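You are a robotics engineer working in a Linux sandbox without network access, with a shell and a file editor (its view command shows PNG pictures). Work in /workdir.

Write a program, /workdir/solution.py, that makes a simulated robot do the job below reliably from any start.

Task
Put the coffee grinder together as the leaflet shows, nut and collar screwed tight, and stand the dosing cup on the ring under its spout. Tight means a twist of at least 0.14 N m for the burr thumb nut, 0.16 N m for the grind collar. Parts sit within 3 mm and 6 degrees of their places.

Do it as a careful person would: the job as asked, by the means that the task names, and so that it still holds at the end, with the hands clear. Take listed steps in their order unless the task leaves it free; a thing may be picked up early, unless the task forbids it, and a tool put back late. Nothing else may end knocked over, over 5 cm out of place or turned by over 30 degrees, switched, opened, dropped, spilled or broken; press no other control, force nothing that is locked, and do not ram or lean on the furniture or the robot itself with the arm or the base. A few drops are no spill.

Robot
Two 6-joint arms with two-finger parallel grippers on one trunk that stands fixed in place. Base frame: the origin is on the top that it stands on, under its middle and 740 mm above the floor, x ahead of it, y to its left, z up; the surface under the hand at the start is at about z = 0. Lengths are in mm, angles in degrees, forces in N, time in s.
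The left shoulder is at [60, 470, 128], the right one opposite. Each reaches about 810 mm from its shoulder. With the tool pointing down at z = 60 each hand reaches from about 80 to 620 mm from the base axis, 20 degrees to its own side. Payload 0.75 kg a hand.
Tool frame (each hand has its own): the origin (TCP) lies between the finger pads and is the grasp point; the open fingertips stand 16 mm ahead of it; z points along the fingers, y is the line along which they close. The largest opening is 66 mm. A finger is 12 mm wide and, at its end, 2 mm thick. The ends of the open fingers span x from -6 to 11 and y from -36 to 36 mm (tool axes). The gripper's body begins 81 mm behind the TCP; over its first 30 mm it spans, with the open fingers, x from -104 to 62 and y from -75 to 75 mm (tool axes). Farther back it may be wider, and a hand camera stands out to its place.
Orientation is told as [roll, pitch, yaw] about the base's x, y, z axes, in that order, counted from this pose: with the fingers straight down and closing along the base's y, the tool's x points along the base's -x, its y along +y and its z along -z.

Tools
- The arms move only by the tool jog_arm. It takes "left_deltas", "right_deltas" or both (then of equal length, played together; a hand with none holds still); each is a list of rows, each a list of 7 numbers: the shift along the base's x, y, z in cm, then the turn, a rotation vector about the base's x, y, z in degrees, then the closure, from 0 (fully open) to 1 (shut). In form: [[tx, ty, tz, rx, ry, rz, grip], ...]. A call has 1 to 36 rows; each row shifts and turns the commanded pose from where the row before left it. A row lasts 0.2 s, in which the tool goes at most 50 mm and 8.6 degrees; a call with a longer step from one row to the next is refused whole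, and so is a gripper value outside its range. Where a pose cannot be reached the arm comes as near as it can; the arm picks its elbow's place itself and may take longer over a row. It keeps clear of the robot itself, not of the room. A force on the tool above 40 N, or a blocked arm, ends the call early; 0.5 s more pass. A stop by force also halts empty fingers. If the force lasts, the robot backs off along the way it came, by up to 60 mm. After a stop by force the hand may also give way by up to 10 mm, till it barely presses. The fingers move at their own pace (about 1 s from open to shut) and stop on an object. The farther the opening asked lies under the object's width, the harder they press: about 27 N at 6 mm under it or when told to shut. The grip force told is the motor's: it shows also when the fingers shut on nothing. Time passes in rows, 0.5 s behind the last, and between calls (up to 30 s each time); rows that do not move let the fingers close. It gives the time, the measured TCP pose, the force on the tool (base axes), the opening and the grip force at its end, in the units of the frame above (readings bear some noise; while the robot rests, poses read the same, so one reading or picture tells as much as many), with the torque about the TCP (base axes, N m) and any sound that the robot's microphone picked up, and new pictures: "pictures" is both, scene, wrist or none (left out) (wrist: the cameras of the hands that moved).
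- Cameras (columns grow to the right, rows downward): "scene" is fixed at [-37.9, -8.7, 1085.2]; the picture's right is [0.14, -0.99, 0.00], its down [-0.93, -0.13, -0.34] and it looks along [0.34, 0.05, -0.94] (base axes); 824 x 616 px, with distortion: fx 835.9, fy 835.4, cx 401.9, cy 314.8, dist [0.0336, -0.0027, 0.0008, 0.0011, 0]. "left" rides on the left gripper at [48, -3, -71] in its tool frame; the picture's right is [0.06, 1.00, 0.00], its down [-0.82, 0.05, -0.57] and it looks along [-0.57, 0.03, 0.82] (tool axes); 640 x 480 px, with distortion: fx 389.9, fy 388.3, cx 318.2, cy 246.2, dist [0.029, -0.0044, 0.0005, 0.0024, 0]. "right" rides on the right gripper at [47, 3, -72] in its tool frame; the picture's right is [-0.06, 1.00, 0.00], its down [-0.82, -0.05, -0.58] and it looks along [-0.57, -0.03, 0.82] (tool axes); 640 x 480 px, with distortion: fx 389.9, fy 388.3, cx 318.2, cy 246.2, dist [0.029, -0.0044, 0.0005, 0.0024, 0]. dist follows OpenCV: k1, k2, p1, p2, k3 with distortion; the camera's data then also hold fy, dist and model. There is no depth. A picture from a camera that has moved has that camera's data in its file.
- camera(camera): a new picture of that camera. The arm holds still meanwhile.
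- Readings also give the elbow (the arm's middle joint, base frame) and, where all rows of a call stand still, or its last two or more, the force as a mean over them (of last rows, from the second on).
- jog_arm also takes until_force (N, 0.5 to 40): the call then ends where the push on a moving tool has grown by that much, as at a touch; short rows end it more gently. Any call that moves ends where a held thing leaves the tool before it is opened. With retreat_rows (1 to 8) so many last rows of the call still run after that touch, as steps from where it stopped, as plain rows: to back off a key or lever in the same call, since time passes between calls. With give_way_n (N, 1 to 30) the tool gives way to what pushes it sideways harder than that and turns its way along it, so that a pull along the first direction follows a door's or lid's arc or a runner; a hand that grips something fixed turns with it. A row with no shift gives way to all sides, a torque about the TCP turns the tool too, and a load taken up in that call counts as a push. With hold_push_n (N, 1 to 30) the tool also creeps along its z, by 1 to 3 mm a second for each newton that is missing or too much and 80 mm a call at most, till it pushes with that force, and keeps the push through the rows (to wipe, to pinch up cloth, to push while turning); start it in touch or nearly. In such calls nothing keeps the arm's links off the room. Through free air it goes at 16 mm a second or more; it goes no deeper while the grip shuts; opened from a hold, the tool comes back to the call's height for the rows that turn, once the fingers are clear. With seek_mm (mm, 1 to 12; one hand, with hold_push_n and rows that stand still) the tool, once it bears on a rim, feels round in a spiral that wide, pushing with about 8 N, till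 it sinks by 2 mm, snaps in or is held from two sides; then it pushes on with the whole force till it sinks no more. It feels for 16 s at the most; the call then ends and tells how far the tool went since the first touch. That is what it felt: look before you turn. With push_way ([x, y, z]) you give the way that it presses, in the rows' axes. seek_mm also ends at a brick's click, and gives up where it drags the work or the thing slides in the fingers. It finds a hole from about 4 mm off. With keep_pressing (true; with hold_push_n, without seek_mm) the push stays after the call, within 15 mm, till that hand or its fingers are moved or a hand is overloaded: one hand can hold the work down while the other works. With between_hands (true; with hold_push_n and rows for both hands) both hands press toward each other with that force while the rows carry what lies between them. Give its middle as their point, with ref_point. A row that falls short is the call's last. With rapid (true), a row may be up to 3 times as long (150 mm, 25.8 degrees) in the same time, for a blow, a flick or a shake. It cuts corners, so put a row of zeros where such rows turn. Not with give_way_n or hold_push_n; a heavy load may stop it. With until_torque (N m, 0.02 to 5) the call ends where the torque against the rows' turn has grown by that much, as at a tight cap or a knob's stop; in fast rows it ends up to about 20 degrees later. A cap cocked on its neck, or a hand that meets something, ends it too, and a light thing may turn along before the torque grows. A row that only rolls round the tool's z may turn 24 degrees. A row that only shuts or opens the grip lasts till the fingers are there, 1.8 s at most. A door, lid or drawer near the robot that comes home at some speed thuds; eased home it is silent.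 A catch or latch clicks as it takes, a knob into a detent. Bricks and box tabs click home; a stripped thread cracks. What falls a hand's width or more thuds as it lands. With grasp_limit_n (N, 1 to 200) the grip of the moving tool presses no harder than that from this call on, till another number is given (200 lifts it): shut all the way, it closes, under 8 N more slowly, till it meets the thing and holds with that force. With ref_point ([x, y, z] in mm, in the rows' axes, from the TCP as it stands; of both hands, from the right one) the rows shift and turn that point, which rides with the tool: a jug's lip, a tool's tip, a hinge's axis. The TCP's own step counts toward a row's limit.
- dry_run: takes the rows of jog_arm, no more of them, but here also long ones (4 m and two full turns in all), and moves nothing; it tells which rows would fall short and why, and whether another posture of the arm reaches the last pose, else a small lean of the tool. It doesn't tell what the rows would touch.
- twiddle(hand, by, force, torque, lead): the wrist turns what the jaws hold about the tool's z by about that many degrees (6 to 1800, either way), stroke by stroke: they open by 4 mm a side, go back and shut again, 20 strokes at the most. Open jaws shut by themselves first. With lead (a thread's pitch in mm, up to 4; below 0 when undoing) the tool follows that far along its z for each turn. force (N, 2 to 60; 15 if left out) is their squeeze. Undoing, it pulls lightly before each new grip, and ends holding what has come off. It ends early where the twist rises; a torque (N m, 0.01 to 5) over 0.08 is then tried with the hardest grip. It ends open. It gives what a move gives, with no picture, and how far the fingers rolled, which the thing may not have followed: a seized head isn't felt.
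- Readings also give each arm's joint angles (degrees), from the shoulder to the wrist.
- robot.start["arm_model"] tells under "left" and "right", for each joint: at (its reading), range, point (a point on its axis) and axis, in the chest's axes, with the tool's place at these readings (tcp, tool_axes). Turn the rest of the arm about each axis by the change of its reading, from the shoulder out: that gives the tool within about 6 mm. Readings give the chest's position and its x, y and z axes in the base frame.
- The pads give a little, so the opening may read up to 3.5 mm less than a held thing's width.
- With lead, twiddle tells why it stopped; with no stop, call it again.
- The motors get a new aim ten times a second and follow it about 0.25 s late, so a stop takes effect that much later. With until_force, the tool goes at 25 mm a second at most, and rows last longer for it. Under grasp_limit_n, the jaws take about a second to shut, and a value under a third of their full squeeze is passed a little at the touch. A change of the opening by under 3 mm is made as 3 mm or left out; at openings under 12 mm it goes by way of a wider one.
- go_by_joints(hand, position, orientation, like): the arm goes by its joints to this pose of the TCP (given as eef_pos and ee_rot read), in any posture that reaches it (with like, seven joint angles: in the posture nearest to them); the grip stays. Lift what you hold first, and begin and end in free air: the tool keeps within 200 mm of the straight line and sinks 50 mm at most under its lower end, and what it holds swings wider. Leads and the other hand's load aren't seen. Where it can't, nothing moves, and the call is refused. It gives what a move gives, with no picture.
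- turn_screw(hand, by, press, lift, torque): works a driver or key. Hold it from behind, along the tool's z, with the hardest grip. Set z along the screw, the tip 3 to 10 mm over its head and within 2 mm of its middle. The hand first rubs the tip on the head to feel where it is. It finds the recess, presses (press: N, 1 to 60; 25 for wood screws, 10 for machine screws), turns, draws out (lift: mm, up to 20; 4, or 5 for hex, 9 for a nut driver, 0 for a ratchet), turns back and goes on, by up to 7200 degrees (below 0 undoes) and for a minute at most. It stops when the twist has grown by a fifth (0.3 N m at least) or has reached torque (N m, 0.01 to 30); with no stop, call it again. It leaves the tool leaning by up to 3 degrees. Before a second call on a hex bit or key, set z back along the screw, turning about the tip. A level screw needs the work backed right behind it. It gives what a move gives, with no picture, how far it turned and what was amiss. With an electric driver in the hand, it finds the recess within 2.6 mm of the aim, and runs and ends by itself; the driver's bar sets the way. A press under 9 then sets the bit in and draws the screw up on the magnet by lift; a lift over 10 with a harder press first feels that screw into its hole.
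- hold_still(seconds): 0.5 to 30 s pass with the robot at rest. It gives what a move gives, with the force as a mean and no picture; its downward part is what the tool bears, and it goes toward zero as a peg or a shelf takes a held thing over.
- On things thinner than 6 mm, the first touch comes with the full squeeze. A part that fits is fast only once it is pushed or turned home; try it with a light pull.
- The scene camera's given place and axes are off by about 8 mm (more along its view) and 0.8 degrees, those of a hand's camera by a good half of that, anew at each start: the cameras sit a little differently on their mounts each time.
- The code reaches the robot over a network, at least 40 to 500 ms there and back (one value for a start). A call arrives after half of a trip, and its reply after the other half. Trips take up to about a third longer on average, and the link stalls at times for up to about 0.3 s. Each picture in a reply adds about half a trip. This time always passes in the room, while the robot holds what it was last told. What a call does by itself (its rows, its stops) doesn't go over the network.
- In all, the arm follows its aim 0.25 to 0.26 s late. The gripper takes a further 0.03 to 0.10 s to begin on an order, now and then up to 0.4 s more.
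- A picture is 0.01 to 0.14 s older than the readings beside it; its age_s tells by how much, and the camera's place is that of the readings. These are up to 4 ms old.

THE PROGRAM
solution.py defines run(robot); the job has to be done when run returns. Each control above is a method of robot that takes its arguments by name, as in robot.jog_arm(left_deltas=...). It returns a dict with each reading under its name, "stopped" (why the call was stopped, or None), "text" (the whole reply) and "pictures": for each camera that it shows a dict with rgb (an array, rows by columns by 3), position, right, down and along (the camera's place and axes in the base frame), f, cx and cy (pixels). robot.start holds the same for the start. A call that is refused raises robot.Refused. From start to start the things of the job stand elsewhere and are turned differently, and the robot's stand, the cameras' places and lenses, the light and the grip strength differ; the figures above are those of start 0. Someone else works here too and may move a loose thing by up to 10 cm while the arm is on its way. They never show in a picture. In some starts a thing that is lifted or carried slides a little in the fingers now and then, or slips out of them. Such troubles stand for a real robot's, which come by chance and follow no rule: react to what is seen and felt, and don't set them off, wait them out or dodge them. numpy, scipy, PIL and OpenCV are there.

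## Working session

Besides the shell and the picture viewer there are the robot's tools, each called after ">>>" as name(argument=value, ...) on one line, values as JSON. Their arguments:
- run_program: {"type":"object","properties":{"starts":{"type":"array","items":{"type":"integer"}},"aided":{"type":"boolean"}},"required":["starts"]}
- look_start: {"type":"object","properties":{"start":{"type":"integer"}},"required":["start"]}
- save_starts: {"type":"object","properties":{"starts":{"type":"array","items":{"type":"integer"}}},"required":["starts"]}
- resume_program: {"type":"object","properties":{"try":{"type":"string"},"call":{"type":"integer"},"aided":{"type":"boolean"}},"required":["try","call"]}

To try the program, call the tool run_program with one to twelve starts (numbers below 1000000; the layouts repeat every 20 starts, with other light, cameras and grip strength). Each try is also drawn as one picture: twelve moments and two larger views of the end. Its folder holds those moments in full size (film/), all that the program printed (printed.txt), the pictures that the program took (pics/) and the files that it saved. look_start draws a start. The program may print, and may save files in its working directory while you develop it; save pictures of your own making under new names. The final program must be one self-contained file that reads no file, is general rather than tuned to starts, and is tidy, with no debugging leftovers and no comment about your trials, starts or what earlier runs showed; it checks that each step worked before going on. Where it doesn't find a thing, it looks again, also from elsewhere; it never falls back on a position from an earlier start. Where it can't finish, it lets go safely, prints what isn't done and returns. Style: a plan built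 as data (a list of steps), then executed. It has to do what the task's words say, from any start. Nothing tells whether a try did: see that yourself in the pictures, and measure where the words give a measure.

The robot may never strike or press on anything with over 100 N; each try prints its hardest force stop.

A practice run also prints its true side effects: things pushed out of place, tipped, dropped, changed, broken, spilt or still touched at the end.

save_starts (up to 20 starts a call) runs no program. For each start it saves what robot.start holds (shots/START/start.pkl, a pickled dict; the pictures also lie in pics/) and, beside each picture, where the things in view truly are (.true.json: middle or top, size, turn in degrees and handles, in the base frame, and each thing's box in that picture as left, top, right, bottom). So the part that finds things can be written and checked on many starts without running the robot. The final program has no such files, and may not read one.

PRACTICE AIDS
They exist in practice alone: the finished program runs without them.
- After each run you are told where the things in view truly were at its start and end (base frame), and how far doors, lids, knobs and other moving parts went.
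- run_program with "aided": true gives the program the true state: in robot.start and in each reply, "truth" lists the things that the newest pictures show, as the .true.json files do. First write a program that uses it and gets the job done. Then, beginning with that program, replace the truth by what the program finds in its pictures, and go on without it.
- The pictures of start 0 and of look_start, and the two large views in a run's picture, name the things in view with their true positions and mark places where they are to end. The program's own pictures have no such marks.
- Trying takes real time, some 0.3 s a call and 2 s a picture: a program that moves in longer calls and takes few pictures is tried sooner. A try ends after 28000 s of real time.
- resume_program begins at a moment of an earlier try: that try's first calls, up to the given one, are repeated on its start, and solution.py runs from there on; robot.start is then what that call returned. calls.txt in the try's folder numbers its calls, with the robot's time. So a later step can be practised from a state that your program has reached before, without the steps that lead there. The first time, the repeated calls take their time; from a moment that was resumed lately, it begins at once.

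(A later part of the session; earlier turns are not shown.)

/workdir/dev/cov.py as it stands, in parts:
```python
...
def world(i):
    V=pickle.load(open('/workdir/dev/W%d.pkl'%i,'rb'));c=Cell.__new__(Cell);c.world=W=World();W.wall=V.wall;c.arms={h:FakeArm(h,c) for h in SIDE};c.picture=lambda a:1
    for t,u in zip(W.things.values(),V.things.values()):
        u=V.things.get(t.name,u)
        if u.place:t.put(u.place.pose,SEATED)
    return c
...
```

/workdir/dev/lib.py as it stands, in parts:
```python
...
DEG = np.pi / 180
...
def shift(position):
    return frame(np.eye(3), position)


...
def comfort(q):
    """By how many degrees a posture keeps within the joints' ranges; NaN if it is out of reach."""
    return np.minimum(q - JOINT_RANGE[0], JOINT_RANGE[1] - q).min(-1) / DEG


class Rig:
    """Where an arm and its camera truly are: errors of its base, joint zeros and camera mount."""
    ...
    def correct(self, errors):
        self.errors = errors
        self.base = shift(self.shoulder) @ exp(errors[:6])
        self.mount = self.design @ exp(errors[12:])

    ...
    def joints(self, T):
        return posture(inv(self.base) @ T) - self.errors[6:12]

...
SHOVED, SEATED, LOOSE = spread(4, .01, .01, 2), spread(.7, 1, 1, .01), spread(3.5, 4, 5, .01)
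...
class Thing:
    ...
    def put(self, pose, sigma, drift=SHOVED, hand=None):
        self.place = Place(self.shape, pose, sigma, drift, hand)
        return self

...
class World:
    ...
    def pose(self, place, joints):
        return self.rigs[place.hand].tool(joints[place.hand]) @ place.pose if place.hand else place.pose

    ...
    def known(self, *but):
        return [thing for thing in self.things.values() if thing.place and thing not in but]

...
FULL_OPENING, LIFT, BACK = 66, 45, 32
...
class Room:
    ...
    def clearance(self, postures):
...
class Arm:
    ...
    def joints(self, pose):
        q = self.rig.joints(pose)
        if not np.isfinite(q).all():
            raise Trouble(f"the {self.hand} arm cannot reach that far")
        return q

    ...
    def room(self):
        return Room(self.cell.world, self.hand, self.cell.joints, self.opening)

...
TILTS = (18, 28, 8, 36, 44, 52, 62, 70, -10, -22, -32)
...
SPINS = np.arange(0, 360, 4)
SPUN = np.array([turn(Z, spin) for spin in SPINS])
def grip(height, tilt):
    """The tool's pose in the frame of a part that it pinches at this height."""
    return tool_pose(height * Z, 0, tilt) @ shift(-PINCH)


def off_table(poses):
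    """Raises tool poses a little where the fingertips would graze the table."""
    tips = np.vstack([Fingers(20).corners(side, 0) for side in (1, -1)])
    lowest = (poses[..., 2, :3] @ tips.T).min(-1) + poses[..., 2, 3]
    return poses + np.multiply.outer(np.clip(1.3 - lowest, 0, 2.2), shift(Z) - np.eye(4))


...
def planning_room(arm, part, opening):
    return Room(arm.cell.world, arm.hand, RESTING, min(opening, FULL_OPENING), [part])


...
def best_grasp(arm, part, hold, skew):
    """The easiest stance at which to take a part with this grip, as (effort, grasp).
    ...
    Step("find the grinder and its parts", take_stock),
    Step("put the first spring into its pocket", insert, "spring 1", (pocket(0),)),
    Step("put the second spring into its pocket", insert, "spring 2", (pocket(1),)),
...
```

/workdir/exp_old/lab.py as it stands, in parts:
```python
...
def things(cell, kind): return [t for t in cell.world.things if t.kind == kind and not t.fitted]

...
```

```bash
cd /workdir/dev && cat > c30.py <<'E'
from cov import *
np.set_printoptions(precision=1,suppress=True,linewidth=200)
c=world(30);W=c.world;p=W.things['spring 1'];dice=np.random.default_rng(30);home=p.place.pose
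print(W.wall,[(t.name,t.place.pose[:2,3]) for t in W.known()])
for k in range(40):
    for r in W.rigs.values():r.correct(dice.normal(size=18)*Rig.SIGMA*1.1)
    p.put(shift(np.r_[dice.normal(size=2)*2.5,0])@home,SEATED)
    if any(np.isfinite(best_grasp(a,p,grip(p.pinch,t),0)[0]) for t in TILTS for a in c.arms.values()):continue
    print('case',k,p.middle,W.rigs['left'].errors[6:12]/DEG)
    a=c.arms['left'];room=planning_room(a,p,p.width+18);res=[]
    for t in range(20,72,4):
        poses=off_table(p.place.pose@SPUN@grip(p.pinch,t));P=np.stack([poses@shift(-b*Z) for b in (0,12,BACK,60)]+[shift(LIFT*Z)@poses],1)
        q=a.rig.joints(P);cf=np.nan_to_num(comfort(q),nan=-99)
        for s in np.flatnonzero(cf[:,:3].min(1)>-6):
            g=room.clearance(np.nan_to_num(q[s]));res.append((min(cf[s,:3].min()*2,g[:3].min()),t,SPINS[s],cf[s],g))
    for r in sorted(res,key=lambda r:-r[0])[:3]:print('  ',*r[1:])
E
python3 c30.py
```

```text
780 [('grinder', array([392.5,  45.2])), ('leaflet', array([565.6, 364. ])), ('ring burr', array([401.8, 467.4])), ('collar', array([510.9, -87. ])), ('lid', array([ 340.4, -158.1])), ('spring block', array([422.5, 270.5])), ('hopper', array([ 194. , -180.1])), ('cup', array([ 368.9, -341. ])), ('thumb nut', array([475.9, 243. ])), ('cone burr', array([179.7,  93.1])), ('spring 1', array([543.2,  59.7])), ('spring 2', array([392.5, -60. ])), ('spring 3', array([350.4, 163.9]))]
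case 3 [541.3  64.2  12.8] [ 0.   0.3 -2.8  6.8  0.8 -3. ]
   32 252 [7.7 8.8 9.  7.6 1.9] [ 7.9 15.7 10.2  7.4 30.6]
   36 248 [ 4.7  4.6  3.8  1.3 -3.8] [ 8.4 10.7  9.2 -5.1 28.3]
   28 252 [ 5.3  5.2  4.5  2.1 -5. ] [ 3.5 11.1 19.8 16.6 36.2]
case 8 [543.4  63.2  12.8] [-0.8  0.6  0.2  0.2 -1.5 -1. ]
   32 256 [ 6.6  7.2  7.7  7.5 -0.8] [ 4.8 11.9  6.6  6.4 27.1]
   36 252 [ 3.8  4.2  4.5  3.9 -4. ] [11.7 12.4  2.8 -1.2 23.4]
   28 256 [  1.5   1.9   2.    1.  -10.3] [ 2.2  8.7 16.1 16.  33.6]
case 25 [539.8  57.4  12.8] [-0.9 -1.5 -0.8 -2.1  4.  -1.4]
   36 256 [ 1.8  2.9  4.   4.4 -8.1] [ 3.  10.4  3.7  3.5 26.3]
   40 260 [ 7.1  8.7 11.  13.9  8.6] [ 2.3  0.2  0.9  1.2 18.3]
   36 260 [ 6.   7.5  9.8 12.6  3.1] [-1.3  5.5  6.   6.3 24.9]
case 32 [540.4  58.4  12.8] [ 0.3  0.2 -0.4  0.5 -1.   1.8]
   36 260 [ 6.   7.5  9.4 10.2 -0.4] [-0.4  6.4  5.4  5.7 23.9]
   40 260 [ 7.3  8.7 11.  13.7  5.8] [ 3.3 -0.9  0.4  0.7 17.3]
   40 264 [10.2 11.8 14.2 17.3 12.3] [-1.7  0.4 -0.7  7.2 19.6]
```

```bash
cd /workdir; ls; ls src dev | head -150; wc -l src/*.py solution.py
```

```text
build.py
dev
dv.sh
ev.sh
ev2.sh
exp
exp_old
lf.sh
lg.sh
log.txt
mk.sh
pics
runs
shots
solution.py
src
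src_s10
src_s11
src_s12
src_s3
src_s4
src_s5
src_s6
src_s7
src_s8
src_s9
start0
dev:
F_029_start0.pkl
F_029_start1.pkl
F_029_start2.pkl
F_029_start3.pkl
F_031_start1.pkl
F_031_start2.pkl
F_031_start3.pkl
F_031_start4.pkl
F_032_start45.pkl
F_032_start50.pkl
F_032_start53.pkl
F_032_start54.pkl
F_032_start55.pkl
F_032_start57.pkl
Q_033_start47.pkl
Q_033_start48.pkl
Q_033_start49.pkl
Q_034_start66.pkl
Q_035_start81.pkl
Q_035_start82.pkl
Q_035_start83.pkl
Q_035_start84.pkl
Q_035_start87.pkl
Q_035_start91.pkl
Q_041_start153.pkl
S_039_start100.pkl
S_039_start101.pkl
S_039_start102.pkl
S_039_start103.pkl
S_039_start104.pkl
S_039_start105.pkl
S_039_start106.pkl
S_039_start110.pkl
S_039_start113.pkl
S_039_start114.pkl
S_039_start115.pkl
S_039_start117.pkl
W20.pkl
W21.pkl
W22.pkl
W23.pkl
W24.pkl
W248.pkl
W25.pkl
W26.pkl
W27.pkl
W28.pkl
W29.pkl
W30.pkl
W31.pkl
W32.pkl
W33.pkl
W34.pkl
W35.pkl
W36.pkl
W37.pkl
W38.pkl
W39.pkl
__pycache__
b1.py
ba.py
ba2.py
base.py
bf.py
c1.py
c10.py
c2.py
c248.py
c3.py
c30.py
c4.py
c5.py
c6.py
c7.py
c8.py
c9.py
cov.py
cov.txt
cov2.pkl
cov2.py
cov3.py
cov4.py
cov5.py
cs.pkl
cs.py
cs2.py
cs3.py
cupoff.py
cupoff2.py
cuptrace.py
cur.py
cur29.py
cur31.py
cur32.py
cur33.py
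cur34.py
cur35.py
cur39.py
cur41.py
cur48.py
cur50.py
cur51.py
cur60.py
cur61.py
cw.py
ed.py
ends.py
f0.py
f1.py
f10.py
f11.py
f12.py
f13.py
f14.py
f15.py
f2.py
f3.py
f4.py
f5.py
f6.py
f7.py
f8.py
f9.py
fd.py
fd2.py
fd3.py
fd4.py
final_a.py
final_b.py
final_c.py
final_d.py
final_e.py
g0.py
g1.pkl
g1.py
g2.pkl
g2.py
g3.pkl
g3.py
hb.py
inner.py
k0.py
k1.py
k2.py
k3.py
lay.py
lib.py
lib_cov.py
lint.py
   174 src/10_geometry.py
   230 src/20_shapes.py
   275 src/30_vision.py
   224 src/40_world.py
   361 src/50_motion.py
   212 src/55_finding.py
   230 src/60_planning.py
   616 src/70_skills.py
    78 src/80_plan.py
  2341 solution.py
  4741 total
```

```bash
cd /workdir; cat src/60_planning.py; cat dev/cov5.py; cat dev/c30.py
```

```text
# ---------------------------------------------------------------- choosing postures

PINCH = np.array([3, 0, 13.5])
TILTS = (18, 28, 8, 36, 44, 52, 62, 70, -10, -22, -32)
FALLEN_TILTS = (18, 28, 36, 44, 52, 62, 75, 90, 118, 128, -28, -44, -52, -62, -90, -128)
SKEWS = (20, -20, 40, -40)
SPINS = np.arange(0, 360, 4)
SPUN = np.array([turn(Z, spin) for spin in SPINS])


def grip(height, tilt):
    """The tool's pose in the frame of a part that it pinches at this height."""
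    return tool_pose(height * Z, 0, tilt) @ shift(-PINCH)


def off_table(poses):
    """Raises tool poses a little where the fingertips would graze the table."""
    tips = np.vstack([Fingers(20).corners(side, 0) for side in (1, -1)])
    lowest = (poses[..., 2, :3] @ tips.T).min(-1) + poses[..., 2, 3]
    return poses + np.multiply.outer(np.clip(1.3 - lowest, 0, 2.2), shift(Z) - np.eye(4))


@dataclass
class Goal:
    """Where a part may go: a way for its foot in the frame of a base, and a turn to follow there."""
    base: Thing
    way: np.ndarray
    twist: int = 0


@dataclass
class Grasp:
    """An arm and its grip, which counts from a stance: the part's frame, spun, skewed or taken from its other end."""
    arm: Arm
    stance: np.ndarray
    grip: np.ndarray
    opening: float

    def on(self, part):
        return off_table(part.place.pose @ self.stance @ self.grip)

    def held(self, part):
        """The part's pose in the tool frame once the pads have centred it and squared it up."""
        pose = inv(self.arm.tool) @ part.place.pose @ self.stance
        pinch = apply(pose, part.pinch * Z) * (1, 0, 1)
        return shift(pinch) @ turn(Y, bearing(pose[[2, 0], 2])) @ shift(-part.pinch * Z)


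@dataclass
class Course:
    """How an arm brings the part that it holds along a way; points are in the base's frame."""
    arm: Arm
    part: Thing
    base: Thing
    way: np.ndarray
    spin: float

    @property
    def foot(self):
        return apply(inv(self.base.place.pose) @ self.arm.tool, self.part.place.pose[:3, 3])

    def tool(self, foot, turned=0):
        return self.base.place.pose @ shift(foot) @ turn(Z, self.spin - turned) @ inv(self.part.place.pose)

    def glide(self, foot, across, along):
        if norm(self.foot - foot) > 6:
            self.arm.glide(self.tool(foot))
        self.arm.settle(self.tool(foot), self.part.place.pose[:3, 3], across, along)

    def press(self, *feet):
        self.arm.push([self.arm.joints(self.tool(foot)) for foot in feet])
        note("   press", feet[-1], "->", self.foot, self.arm.opening, self.arm.reading("force"))

    def rub(self, foot, radius):
        self.press(*circle(foot, radius, 10)[:, :3], foot)


def planning_room(arm, part, opening):
    return Room(arm.cell.world, arm.hand, RESTING, min(opening, FULL_OPENING), [part])


def effort(arm, room, poses):
    """How awkward it is at each spin to pass through these tool poses; infinite where it cannot be done.

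    An arm with a load has some leeway, since no grip comes out just as it was planned.
    """
    least_comfort, least_gap = (-3, .4) if arm.load else (0, 1)
    paths, efforts = arm.rig.joints(np.stack(poses, 1)), np.full(len(poses[0]), np.inf)
    reached = comfort(paths).min(1) >= least_comfort
    paths, spare = paths[reached], comfort(paths[reached]).min(1)
    gaps = room.clearance(paths.reshape(-1, 6)).reshape(paths.shape[:2])
    cost = ((8 / (abs(gaps) + 1)).sum(1) + np.where(spare > 0, 12 / (3 + abs(spare)), 4 - spare)
            + abs(paths[..., [3, 5]]).max(1).sum(1) / (90 * DEG)
            + sum(4 * np.exp(-(norm(paths - snag).min(1) / (25 * DEG)) ** 2) for snag in arm.snags))
    efforts[reached] = np.where(gaps.min(1) >= least_gap, cost, np.inf)
    return efforts


def efforts_round(arm, room, base, feet, hold):
    """The efforts of taking a part's foot through points of a base's frame, and of backing off."""
    poses = [base.place.pose @ shift(foot) @ SPUN @ hold for foot in feet]
    return effort(arm, room, poses + [poses[-1] @ shift(-back * Z) for back in (12, BACK)])


def best_grasp(arm, part, hold, skew):
    """The easiest stance at which to take a part with this grip, as (effort, grasp).

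    A fallen part may be taken askew; the pads then turn it on the table as they close.
    """
    pose, pivot = part.place.pose, shift(apply(hold, PINCH))
    ends = part.shape.ends[:1 if upright(pose) else None]
    stances = np.concatenate([end @ pivot @ turn((pose @ end)[2, :3], skew) @ inv(pivot) @ SPUN for end in ends])
    poses, opening = off_table(pose @ stances @ hold), min(part.width + 18 + abs(skew) / 3, FULL_OPENING)
    efforts = effort(arm, planning_room(arm, part, opening),
                     [poses @ shift(-back * Z) for back in (0, 12, BACK, 60)] + [shift(LIFT * Z) @ poses])
    grasp = Grasp(arm, stances[efforts.argmin()], hold, opening)
    grazes = skew and part.shape.distance(apply(grasp.stance @ hold, finger_points(opening))).min() < 2
    return np.inf if grazes else efforts.min(), grasp


def best_course(arm, part, hold, goals):
    """The easiest goal and spin for a part that is held with this grip, as (effort, course)."""
    room, options = planning_room(arm, part, part.width + 7), [(np.inf, None)]
    for goal in goals:
        ending = efforts_round(arm, room, goal.base, goal.way[-1:], hold)
        efforts = np.mean([np.roll(ending, k) for k in range(1 + goal.twist // SPINS[1])], axis=0)
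        if np.isfinite(efforts).any():
            efforts = (efforts + efforts_round(arm, room, goal.base, goal.way, hold)) / 2
            options.append((efforts.min(), Course(arm, part, goal.base, goal.way, SPINS[efforts.argmin()])))
    return min(options, key=itemgetter(0))


def choose_grasp(cell, part, goals, skews=(0,)):
    """The easiest grasp from which the same hand can bring a part to one of the goals, or None."""
    best, chosen = np.inf, None
    tilts, height = (TILTS, part.pinch) if upright(part.place.pose) else (FALLEN_TILTS, part.pinch + 2)
    for skew, tilt, arm in product(skews, tilts, cell.arms.values()):
        hold = grip(height, tilt)
        taking, grasp = best_grasp(arm, part, hold, skew)
        total = taking + abs(tilt - TILTS[0]) / 10 + abs(skew) / 2
        if total < best and (total := total + best_course(arm, part, hold, goals)[0]) < best:
            best, chosen = total, grasp
    note("  grasp", part.name, best, chosen and (chosen.arm.hand, chosen.opening, round(bearing(-chosen.grip[[2, 0], 2] * (1, -1))), chosen.on(part)[:3, 2]))
    return chosen


def free_spots(world, part):
    """Some clear spots on the table that both arms reach."""
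    room = Room(world, "left", RESTING, FULL_OPENING, [part])
    spots = np.array(list(product(range(165, 500, 15), range(-300, 301, 15), [0])), float)
    gaps = np.minimum(room.distance(spots + 20 * Z) - part.shape.widest, 130)
    cost = np.max([norm(spots - rig.shoulder) for rig in world.rigs.values()], axis=0) - 2 * gaps
    cost[gaps < 35], chosen = np.inf, []
    while len(chosen) < 4 and np.isfinite(cost.min()):
        chosen.append(spots[cost.argmin()])
        cost[norm(spots - chosen[-1]) < 70] = np.inf
    return chosen


def table_goal(pose):
    return Goal(Thing("table", None, []).put(pose, None), np.outer((LIFT, 6, 1.5), pose[2, :3]))


def table_goals(world, part):
    """Lists of goals on the table: standing, then leaning and lying with the top towards the robot."""
    spots = free_spots(world, part)
    for lean, yaws in ((0, [0]), (60, [120, 180, 240]), (90, [120, 180, 240])):
        yield [table_goal(shift(spot) @ resting(part.shape, turn(Z, yaw) @ turn(Y, lean)))
               for spot in spots for yaw in yaws]


@dataclass
class Stroke:
    """The spins about the grinder's axis through which an arm turns a part that sits at this height."""
    arm: Arm
    grip: np.ndarray
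    spins: np.ndarray
    height: float
    spin: float = None

    def tool(self, spin):
        return self.arm.cell.world.grinder.place.pose @ shift(self.height * Z) @ turn(Z, spin) @ self.grip

    def postures(self, first, last):
        self.spin = last
        spins = np.linspace(first, last, 2 + int(abs(last - first) / 6))[1:]
        return [self.arm.joints(self.tool(spin)) for spin in spins]

    def twists(self, split=1):
        """Turns step by step, and yields the twist after each step."""
        spins = np.linspace(*self.spins[[0, -1]], 1 + split * (len(self.spins) - 1))
        for first, last in zip(spins, spins[1:]):
            self.arm.push(self.postures(first, last), 20)
            yield self.arm.reading("ft_torque")[2]


def best_stroke(cell, part, height, end):
    """The longest stroke for a part whose foot goes down the grinder's axis from a height to its end."""
    options = []
    for tilt, arm in product((0, 10, 20, 28, 36, 44, 52), cell.arms.values()):
        room, hold = planning_room(arm, part, part.width + 10), grip(part.pinch, tilt)
        efforts = efforts_round(arm, room, cell.world.grinder, np.outer((end, height), Z), hold)
        for start in range(len(SPINS)):
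            run = np.roll(efforts[::-1], start + 1)[:71]
            count = np.cumprod(run < np.min(efforts) + 4).sum()
            if count > 8:
                stroke = Stroke(arm, hold, SPINS[start] - SPINS[:count:2], height)
                options.append((count / 2 - tilt / 7 - run[:count].mean(), stroke))
    if not options:
        raise Trouble(f"neither arm can turn the {part.name}")
    return max(options, key=itemgetter(0))[1]


VIEW_OPTIONS = sorted(product((0, 40, 90, 160), range(-180, 180, 20), (0, -12, 12, -24, 24, -40)),
                      key=lambda option: abs(np.array(option)) @ (1 / 35, 1 / 30, 1 / 12))


def viewpoint(arm, target, distance, yaw, tilt):
    """The free posture nearest to this view from which the camera sees a target, or None."""
    room = arm.room()
    for farther, turned, tipped in VIEW_OPTIONS:
        pose = tool_pose(0 * Z, yaw + turned, tilt + tipped)
        camera = pose @ arm.rig.mount
        q = arm.rig.joints(shift(target - apply(camera, (distance + farther) * Z)) @ pose)
        if comfort(q) >= 0 and room.clearance(q)[0] > 28:
            if room.distance(target - np.outer(range(50, int(distance + farther), 10), camera[:3, 2])).min() > 3:
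                return q
    return None
"offline: how often is a part at its start place ungraspable, with other rig errors and map errors?"
from cov import *
def takeable(c,p):
    return any(np.isfinite(best_grasp(a,p,grip(p.pinch,t),0)[0]) for t in TILTS for a in c.arms.values())
def one(i,N=12):
    c=world(i);W=c.world;dice=np.random.default_rng(i);out=[]
    for st in PLAN[2:]:
        p=W.things[st.part];home=p.place.pose;bad=0;direct=0
        for k in range(N):
            for r in W.rigs.values():r.correct(dice.normal(size=18)*Rig.SIGMA*1.1)
            p.put(shift(np.r_[dice.normal(size=2)*2.5,0])@home,SEATED)
            bad+=not takeable(c,p)
        if bad:out.append('%s (%d,%d) %d/%d near %s'%(p.name,*home[:2,3],bad,N,[(o.name,round(float(norm(o.middle-p.middle)))) for o in neighbours(W,p,110)]))
        if st.skill is not stand_cup:
            d=st.details[0];W.grinder.shape.add(p.shape,d.foot if st.skill is insert else d.end*Z);del W.things[p.name]
    return '%d: %s'%(i,out)
if __name__=='__main__':
    from multiprocessing import Pool
    for l in Pool(2).imap(one,[int(a) for a in sys.argv[1:]] or range(20,40)):print(l,flush=True)
from cov import *
np.set_printoptions(precision=1,suppress=True,linewidth=200)
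c=world(30);W=c.world;p=W.things['spring 1'];dice=np.random.default_rng(30);home=p.place.pose
print(W.wall,[(t.name,t.place.pose[:2,3]) for t in W.known()])
for k in range(40):
    for r in W.rigs.values():r.correct(dice.normal(size=18)*Rig.SIGMA*1.1)
    p.put(shift(np.r_[dice.normal(size=2)*2.5,0])@home,SEATED)
    if any(np.isfinite(best_grasp(a,p,grip(p.pinch,t),0)[0]) for t in TILTS for a in c.arms.values()):continue
    print('case',k,p.middle,W.rigs['left'].errors[6:12]/DEG)
    a=c.arms['left'];room=planning_room(a,p,p.width+18);res=[]
    for t in range(20,72,4):
        poses=off_table(p.place.pose@SPUN@grip(p.pinch,t));P=np.stack([poses@shift(-b*Z) for b in (0,12,BACK,60)]+[shift(LIFT*Z)@poses],1)
        q=a.rig.joints(P);cf=np.nan_to_num(comfort(q),nan=-99)
        for s in np.flatnonzero(cf[:,:3].min(1)>-6):
            g=room.clearance(np.nan_to_num(q[s]));res.append((min(cf[s,:3].min()*2,g[:3].min()),t,SPINS[s],cf[s],g))
    for r in sorted(res,key=lambda r:-r[0])[:3]:print('  ',*r[1:])
```

```bash
cd /workdir; sed -n 1,330p src/70_skills.py
```

```text
# ---------------------------------------------------------------- looking

SURVEY = [((260, 380), -10, -10), ((440, 470), -150, 0), ((440, 470), -70, 0), ((370, 180), 60, 0),
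          ((370, 180), -15, 0), ((370, 180), -90, 0), ((260, 120), -200, 0), ((110, 240), -30, -10),
          ((110, 240), -80, -10)]


def wake(cell):
    """Takes both arms to rest, and learns from its own fingers how each camera is mounted."""
    for arm in cell.arms.values():
        drawn_in = np.r_[arm.q[0], RESTING[arm.hand][1:]]
        arm.command(drawn_in)
        arm.move([drawn_in, RESTING[arm.hand]])
    for arm in cell.arms.values():
        place = Place(Fingers(0), np.eye(4), spread(.02, .02, .02, .02), hand=arm.hand)
        for opening, depths in ((FULL_OPENING, (-12, -6, 0, 6, 12)), (20, (0,))):
            arm.set_opening(opening)
            picture = cell.snapshot(arm)
            seen, covariance = cell.world.expect(picture, place)
            fit = locate(picture, Fingers(arm.opening), [shift(d * Z) @ seen for d in depths], covariance, keep=5)
            note("  fingers", arm.hand, fit and fit.support)
            if fit and fit.support > .45:
                cell.world.record(picture, place, fit)
                cell.world.adjust()
        arm.set_opening(FULL_OPENING)


def survey(cell, twist):
    """Pictures of the whole table; the twist varies the views."""
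    pictures = []
    for arm in cell.arms.values():
        arm.other.rest()
        side = SIDE[arm.hand]
        for (x, y), yaw, tilt in SURVEY:
            postures = [arm.rig.joints(tool_pose([x, y * side, z], (yaw + twist) * side, tilt)) for z in (320, 370)]
            for q in [q for q in postures if comfort(q) >= 0 and arm.room().clearance(q)[0] > 30][:1]:
                arm.travel(q)
                pictures.append(cell.picture(arm))
        arm.rest()
    return pictures


def picture_from(arm, target, distance, yaw, tilt):
    """A picture of a target from near this view, or None if the arm finds no such view."""
    q = viewpoint(arm, target, distance, yaw, tilt)
    if q is None:
        return None
    arm.travel(q)
    return arm.cell.picture(arm)


def view(arm, things, target, distance, yaw, tilt):
    """Looks at things from near this view; tells for each whether it shows."""
    picture = picture_from(arm, target, distance, yaw, tilt)
    return [picture and arm.cell.world.follow(picture, thing) for thing in things]


def pictures_around(cell, spot, distance):
    """Pictures of the table around a spot, from several sides."""
    pictures, nearest = [], min(norm(spot - rig.shoulder) for rig in cell.world.rigs.values())
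    for arm in cell.arms.values():
        heading = bearing(spot - arm.rig.shoulder)
        for turned in (-60, 0, 60) if norm(spot - arm.rig.shoulder) < max(400 + distance * 1.2, nearest + 50) else ():
            arm.other.rest()
            pictures.append(picture_from(arm, spot * (1, 1, 0), distance, heading + turned, 0))
    return list(filter(None, pictures))


def forget(thing, spot):
    note("  FORGET", thing.name, spot)
    thing.place, thing.last_spot = None, spot


def rule_out(thing):
    """Takes a thing off the map, and distrusts the spot from then on."""
    thing.misses += (thing.middle,)
    forget(thing, thing.middle)


def recover_place(cell, thing):
    """Seeks a thing that is not on the map: near where it last was, then all over the table."""
    if thing.place:
        return
    last = thing.last_spot
    searches = [(partial(pictures_around, cell, last, 330), 180)] * bool(last.any())
    searches += [(partial(survey, cell, twist), 1000) for twist in (20, -25)]
    for search, within in searches:
        pictures = search()
        for _ in range(3):
            if not find(cell.world, pictures, thing, last, within):
                break
            spot = thing.middle
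            if find(cell.world, pictures_around(cell, spot, 190 + thing.shape.radius), thing, spot, 40):
                note("  FOUND", thing.name, thing.middle, thing.place.pose[:3, 2], truth(cell, thing))
                return
            thing.misses += (spot,)
    raise Trouble(f"the {thing.name} is nowhere to be seen")


def review(cell):
    """Looks over the table again, and seeks the things that have been moved."""
    pictures = survey(cell, 0)
    for thing in on_table(cell.world):
        note("   backing", thing.name, backing(cell.world, pictures, thing, thing.place))
        if backing(cell.world, pictures, thing, thing.place) < .5:
            forget(thing, thing.middle)
    for thing in cell.world.things.values():
        with suppress(Trouble):
            recover_place(cell, thing)


def measure_grinder(cell):
    """Looks at the grinder from several sides with both cameras."""
    grinder, shown = cell.world.grinder, []
    for arm in cell.arms.values():
        arm.other.rest()
        for turned, distance, tilt in ((-45, 260, 20), (45, 260, 20), (0, 230, 40)):
            target = apply(grinder.place.pose, Grinder.SEAT * Z)
            shown += view(arm, [grinder], target, distance, bearing(target - arm.rig.shoulder) + turned, tilt)
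    if not any(shown):
        forget(grinder, grinder.middle)
        raise Trouble("the grinder is not where it was")


def take_stock(cell):
    """Maps the table, and the grinder from close by."""
    world = cell.world
    pictures = survey(cell, 0)
    if not find(world, pictures, world.grinder):
        pictures += survey(cell, 20)
    for thing in world.things.values():
        if not thing.place:
            find(world, pictures, thing)
    if not world.grinder.place:
        raise Trouble("the grinder is nowhere to be seen")
    find_wall(world, pictures)
    note("MAP", world.wall, [(t.name, t.place and t.place.pose[:2, 3].round()) for t in world.things.values()])
    del pictures
    for thing in world.things.values():
        if thing.width:
            recover_place(cell, thing)
    measure_grinder(cell)


# ---------------------------------------------------------------- taking and setting down

def scout(cell, arm, part, distance, yaw, tilt):
    """Looks at a part and its surroundings before the hand goes nearer; tells whether the part shows."""
    picture = picture_from(arm, part.middle, distance + part.width / 2, yaw, tilt)
    shown = picture and cell.world.follow(picture, part)
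    if picture and part.reviews < 2 and disturbed(cell.world, picture, part):
        note("DISTURBED", part.name, distance, "call", cell.robot.n)
        part.reviews += 1
        if arm.room().clearance(arm.rig.joints(shift(LIFT * Z) @ arm.tool))[0] > 15:
            arm.rise(LIFT)
        review(cell)
        raise Trouble(f"things have been moved near the {part.name}")
    return shown


def comes_loose(arm):
    """Pulls lightly upwards, and tells whether the hand gets anywhere."""
    before = arm.tool
    arm.push([arm.joints(shift(10 * Z) @ before)])
    return arm.tool[2, 3] > before[2, 3] + 3.5


def pick(cell, part, grasp):
    arm = grasp.arm
    arm.other.rest()
    arm.set_opening(FULL_OPENING)
    pose, fallen = grasp.on(part), not upright(part.place.pose)
    hover = shift(4 * fallen * Z)
    yaw, tilt = bearing(pose[:3, 1]) - 90, max(np.arcsin(pose[2, 0]) / -DEG, 0)
    side = np.sign((bearing(part.middle - arm.rig.shoulder) - yaw + 180) % 360 - 179.9)
    views = (300, yaw + 30 * side, 0), (190, yaw + 55 * side, tilt), (160, yaw, tilt)
    shown = [scout(cell, arm, part, *each) for each in views]
    there = any(shown[1:]) and shown[-1] is not False
    if there:
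        arm.set_opening(grasp.opening)
        arm.approach(grasp.on(part))
        there = cell.look(arm, part) != [False]
    if there:
        arm.glide(hover @ grasp.on(part))
        cell.look(arm, part)
        arm.settle(hover @ grasp.on(part), PINCH, .7, 1)
        if fallen:
            arm.push([arm.joints(grasp.on(part))])
        arm.set_opening(0, grasp_limit_n=part.squeeze)
        note("  grip", arm.opening, arm.reading("gripper_force"), truth(cell, part))
    if not (there and arm.grips(part)):
        arm.set_opening(grasp.opening)
        arm.withdraw()
        rule_out(part)
        raise Trouble(f"the {part.name} is not where it was")
    part.taken_from = part.place.pose @ grasp.stance
    part.hold(arm.hand, grasp.held(part), .6 + fallen, 1)
    cell.look(arm, part)
    if part.taken_from[2, 3] > 100 and not comes_loose(arm):
        let_go(arm, part)
        raise Trouble(f"the {part.name} is stuck on the grinder")
    arm.rise(LIFT)
    check_hold(arm, part)
    note("  held", arm.opening, truth(cell, part))


def check_hold(arm, part, *others):
    """Feels whether the part is still in the hand, and looks how it sits there."""
    if not arm.grips(part):
        raise Trouble(f"the {part.name} has slipped from the {arm.hand} hand")
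    return arm.cell.look(arm, *others, part)


def regain(cell):
    """After a mishap: notes what has left a hand."""
    for arm in cell.arms.values():
        part = arm.load
        if part and not arm.grips(part):
            forget(part, apply(arm.tool, PINCH))
            arm.set_opening(FULL_OPENING)


def let_go(arm, part, pressing=True):
    """Stops pressing, opens the fingers, leaving the part where it is, and backs the hand off."""
    pose, part.left_by = arm.tool @ part.place.pose, (arm, arm.q)
    if pressing:
        arm.push([arm.q])
    arm.set_opening(part.width + 7)
    part.put(pose, SEATED, LOOSE)
    arm.glide(arm.tool @ shift(-BACK * Z))


def set_down(arm, part):
    """Puts the held part on a free spot of the table, as nearly upright as the grip allows, or else back."""
    choices = *table_goals(arm.cell.world, part), [table_goal(part.taken_from)]
    options = (best_course(arm, part, inv(part.place.pose), goals) for goals in choices)
    course = next((course for effort, course in options if np.isfinite(effort)), None)
    if course is None:
        raise Trouble(f"there is no place to set the {part.name} down")
    high, low, spot = course.way
    note("SET DOWN", part.name, course.base.place.pose[:3, 3], course.base.place.pose[:3, 2])
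    arm.travel(arm.joints(course.tool(high)))
    check_hold(arm, part)
    course.glide(low, 2, 1.5)
    course.press(spot - 4 * unit(low))
    check_hold(arm, part)
    let_go(arm, part)
    if upright(course.base.place.pose):
        part.put(shift(part.place.pose[:3, 3] * (1, 1, 0)), spread(3, .2, .2, .01))
    else:
        arm.snags.append(arm.q)
        arm.withdraw()
        forget(part, part.middle)


def set_aside(cell, part, goals, skews=(0,)):
    """Moves a part to a clear spot, and keeps it on the map; tells whether a hand could take it."""
    grasp = choose_grasp(cell, part, goals, skews)
    if grasp:
        note("MAKE ROOM", part.name, skews, grasp.opening - part.width - 18)
        try:
            pick(cell, part, grasp)
            set_down(grasp.arm, part)
        finally:
            regain(cell)
            recover_place(cell, part)
    return bool(grasp)


def make_room(cell, part):
    """Sets aside a part that no square grip reaches, by taking it askew, or else a part that crowds it.

    If neither can be done, the part is likely not where it seemed.
    """
    world = cell.world
    moves = [(part, goals, SKEWS) for goals in table_goals(world, part) if not upright(part.place.pose)]
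    moves += [(other, next(table_goals(world, other))) for other in neighbours(world, part, 110) if other.width]
    if not any(set_aside(cell, *move) for move in moves):
        rule_out(part)
        raise Trouble(f"neither hand can take the {part.name}")


def fetch(cell, part, goals):
    """Gets a part into a hand that can bring it to one of the goals, by way of the table if need be."""
    for _ in range(4):
        recover_place(cell, part)
        if not part.place.hand:
            grasps = (choose_grasp(cell, part, some) for some in (goals, *table_goals(cell.world, part)))
            grasp = next(filter(None, grasps), None)
            if grasp is None:
                make_room(cell, part)
                continue
            pick(cell, part, grasp)
        arm = cell.arms[part.place.hand]
        effort, course = best_course(arm, part, inv(part.place.pose), goals)
        if np.isfinite(effort):
            return course
        set_down(arm, part)
    raise Trouble(f"neither hand can bring the {part.name} to its place")


# ---------------------------------------------------------------- fitting parts

@dataclass
class Seat:
    """A part's place in the grinder's frame. Its foot passes a loose mouth, then the rim of the close fit."""
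    foot: np.ndarray
    rim: float
    mouth: float

    def at(self, height):
        return np.r_[self.foot[:2], height]

    def goals(self, grinder, twist=0):
        heights = (grinder.shape.height + 25, self.mouth + 7, self.foot[2])
        return [Goal(grinder, np.array([self.at(z) for z in heights]), twist)]


def jostle(thing):
    """Allows for a small slide of a thing that has been touched."""
    thing.put(thing.place.pose, spread(1, .01, .01, .5))


def line_up(cell, course, foot):
    """Holds a part over its place, measures it against the grinder with both cameras, and brings it near."""
    arm, part, grinder = course.arm, course.part, cell.world.grinder
    arm.other.rest()
    arm.travel(arm.joints(course.tool(course.way[0])))
```

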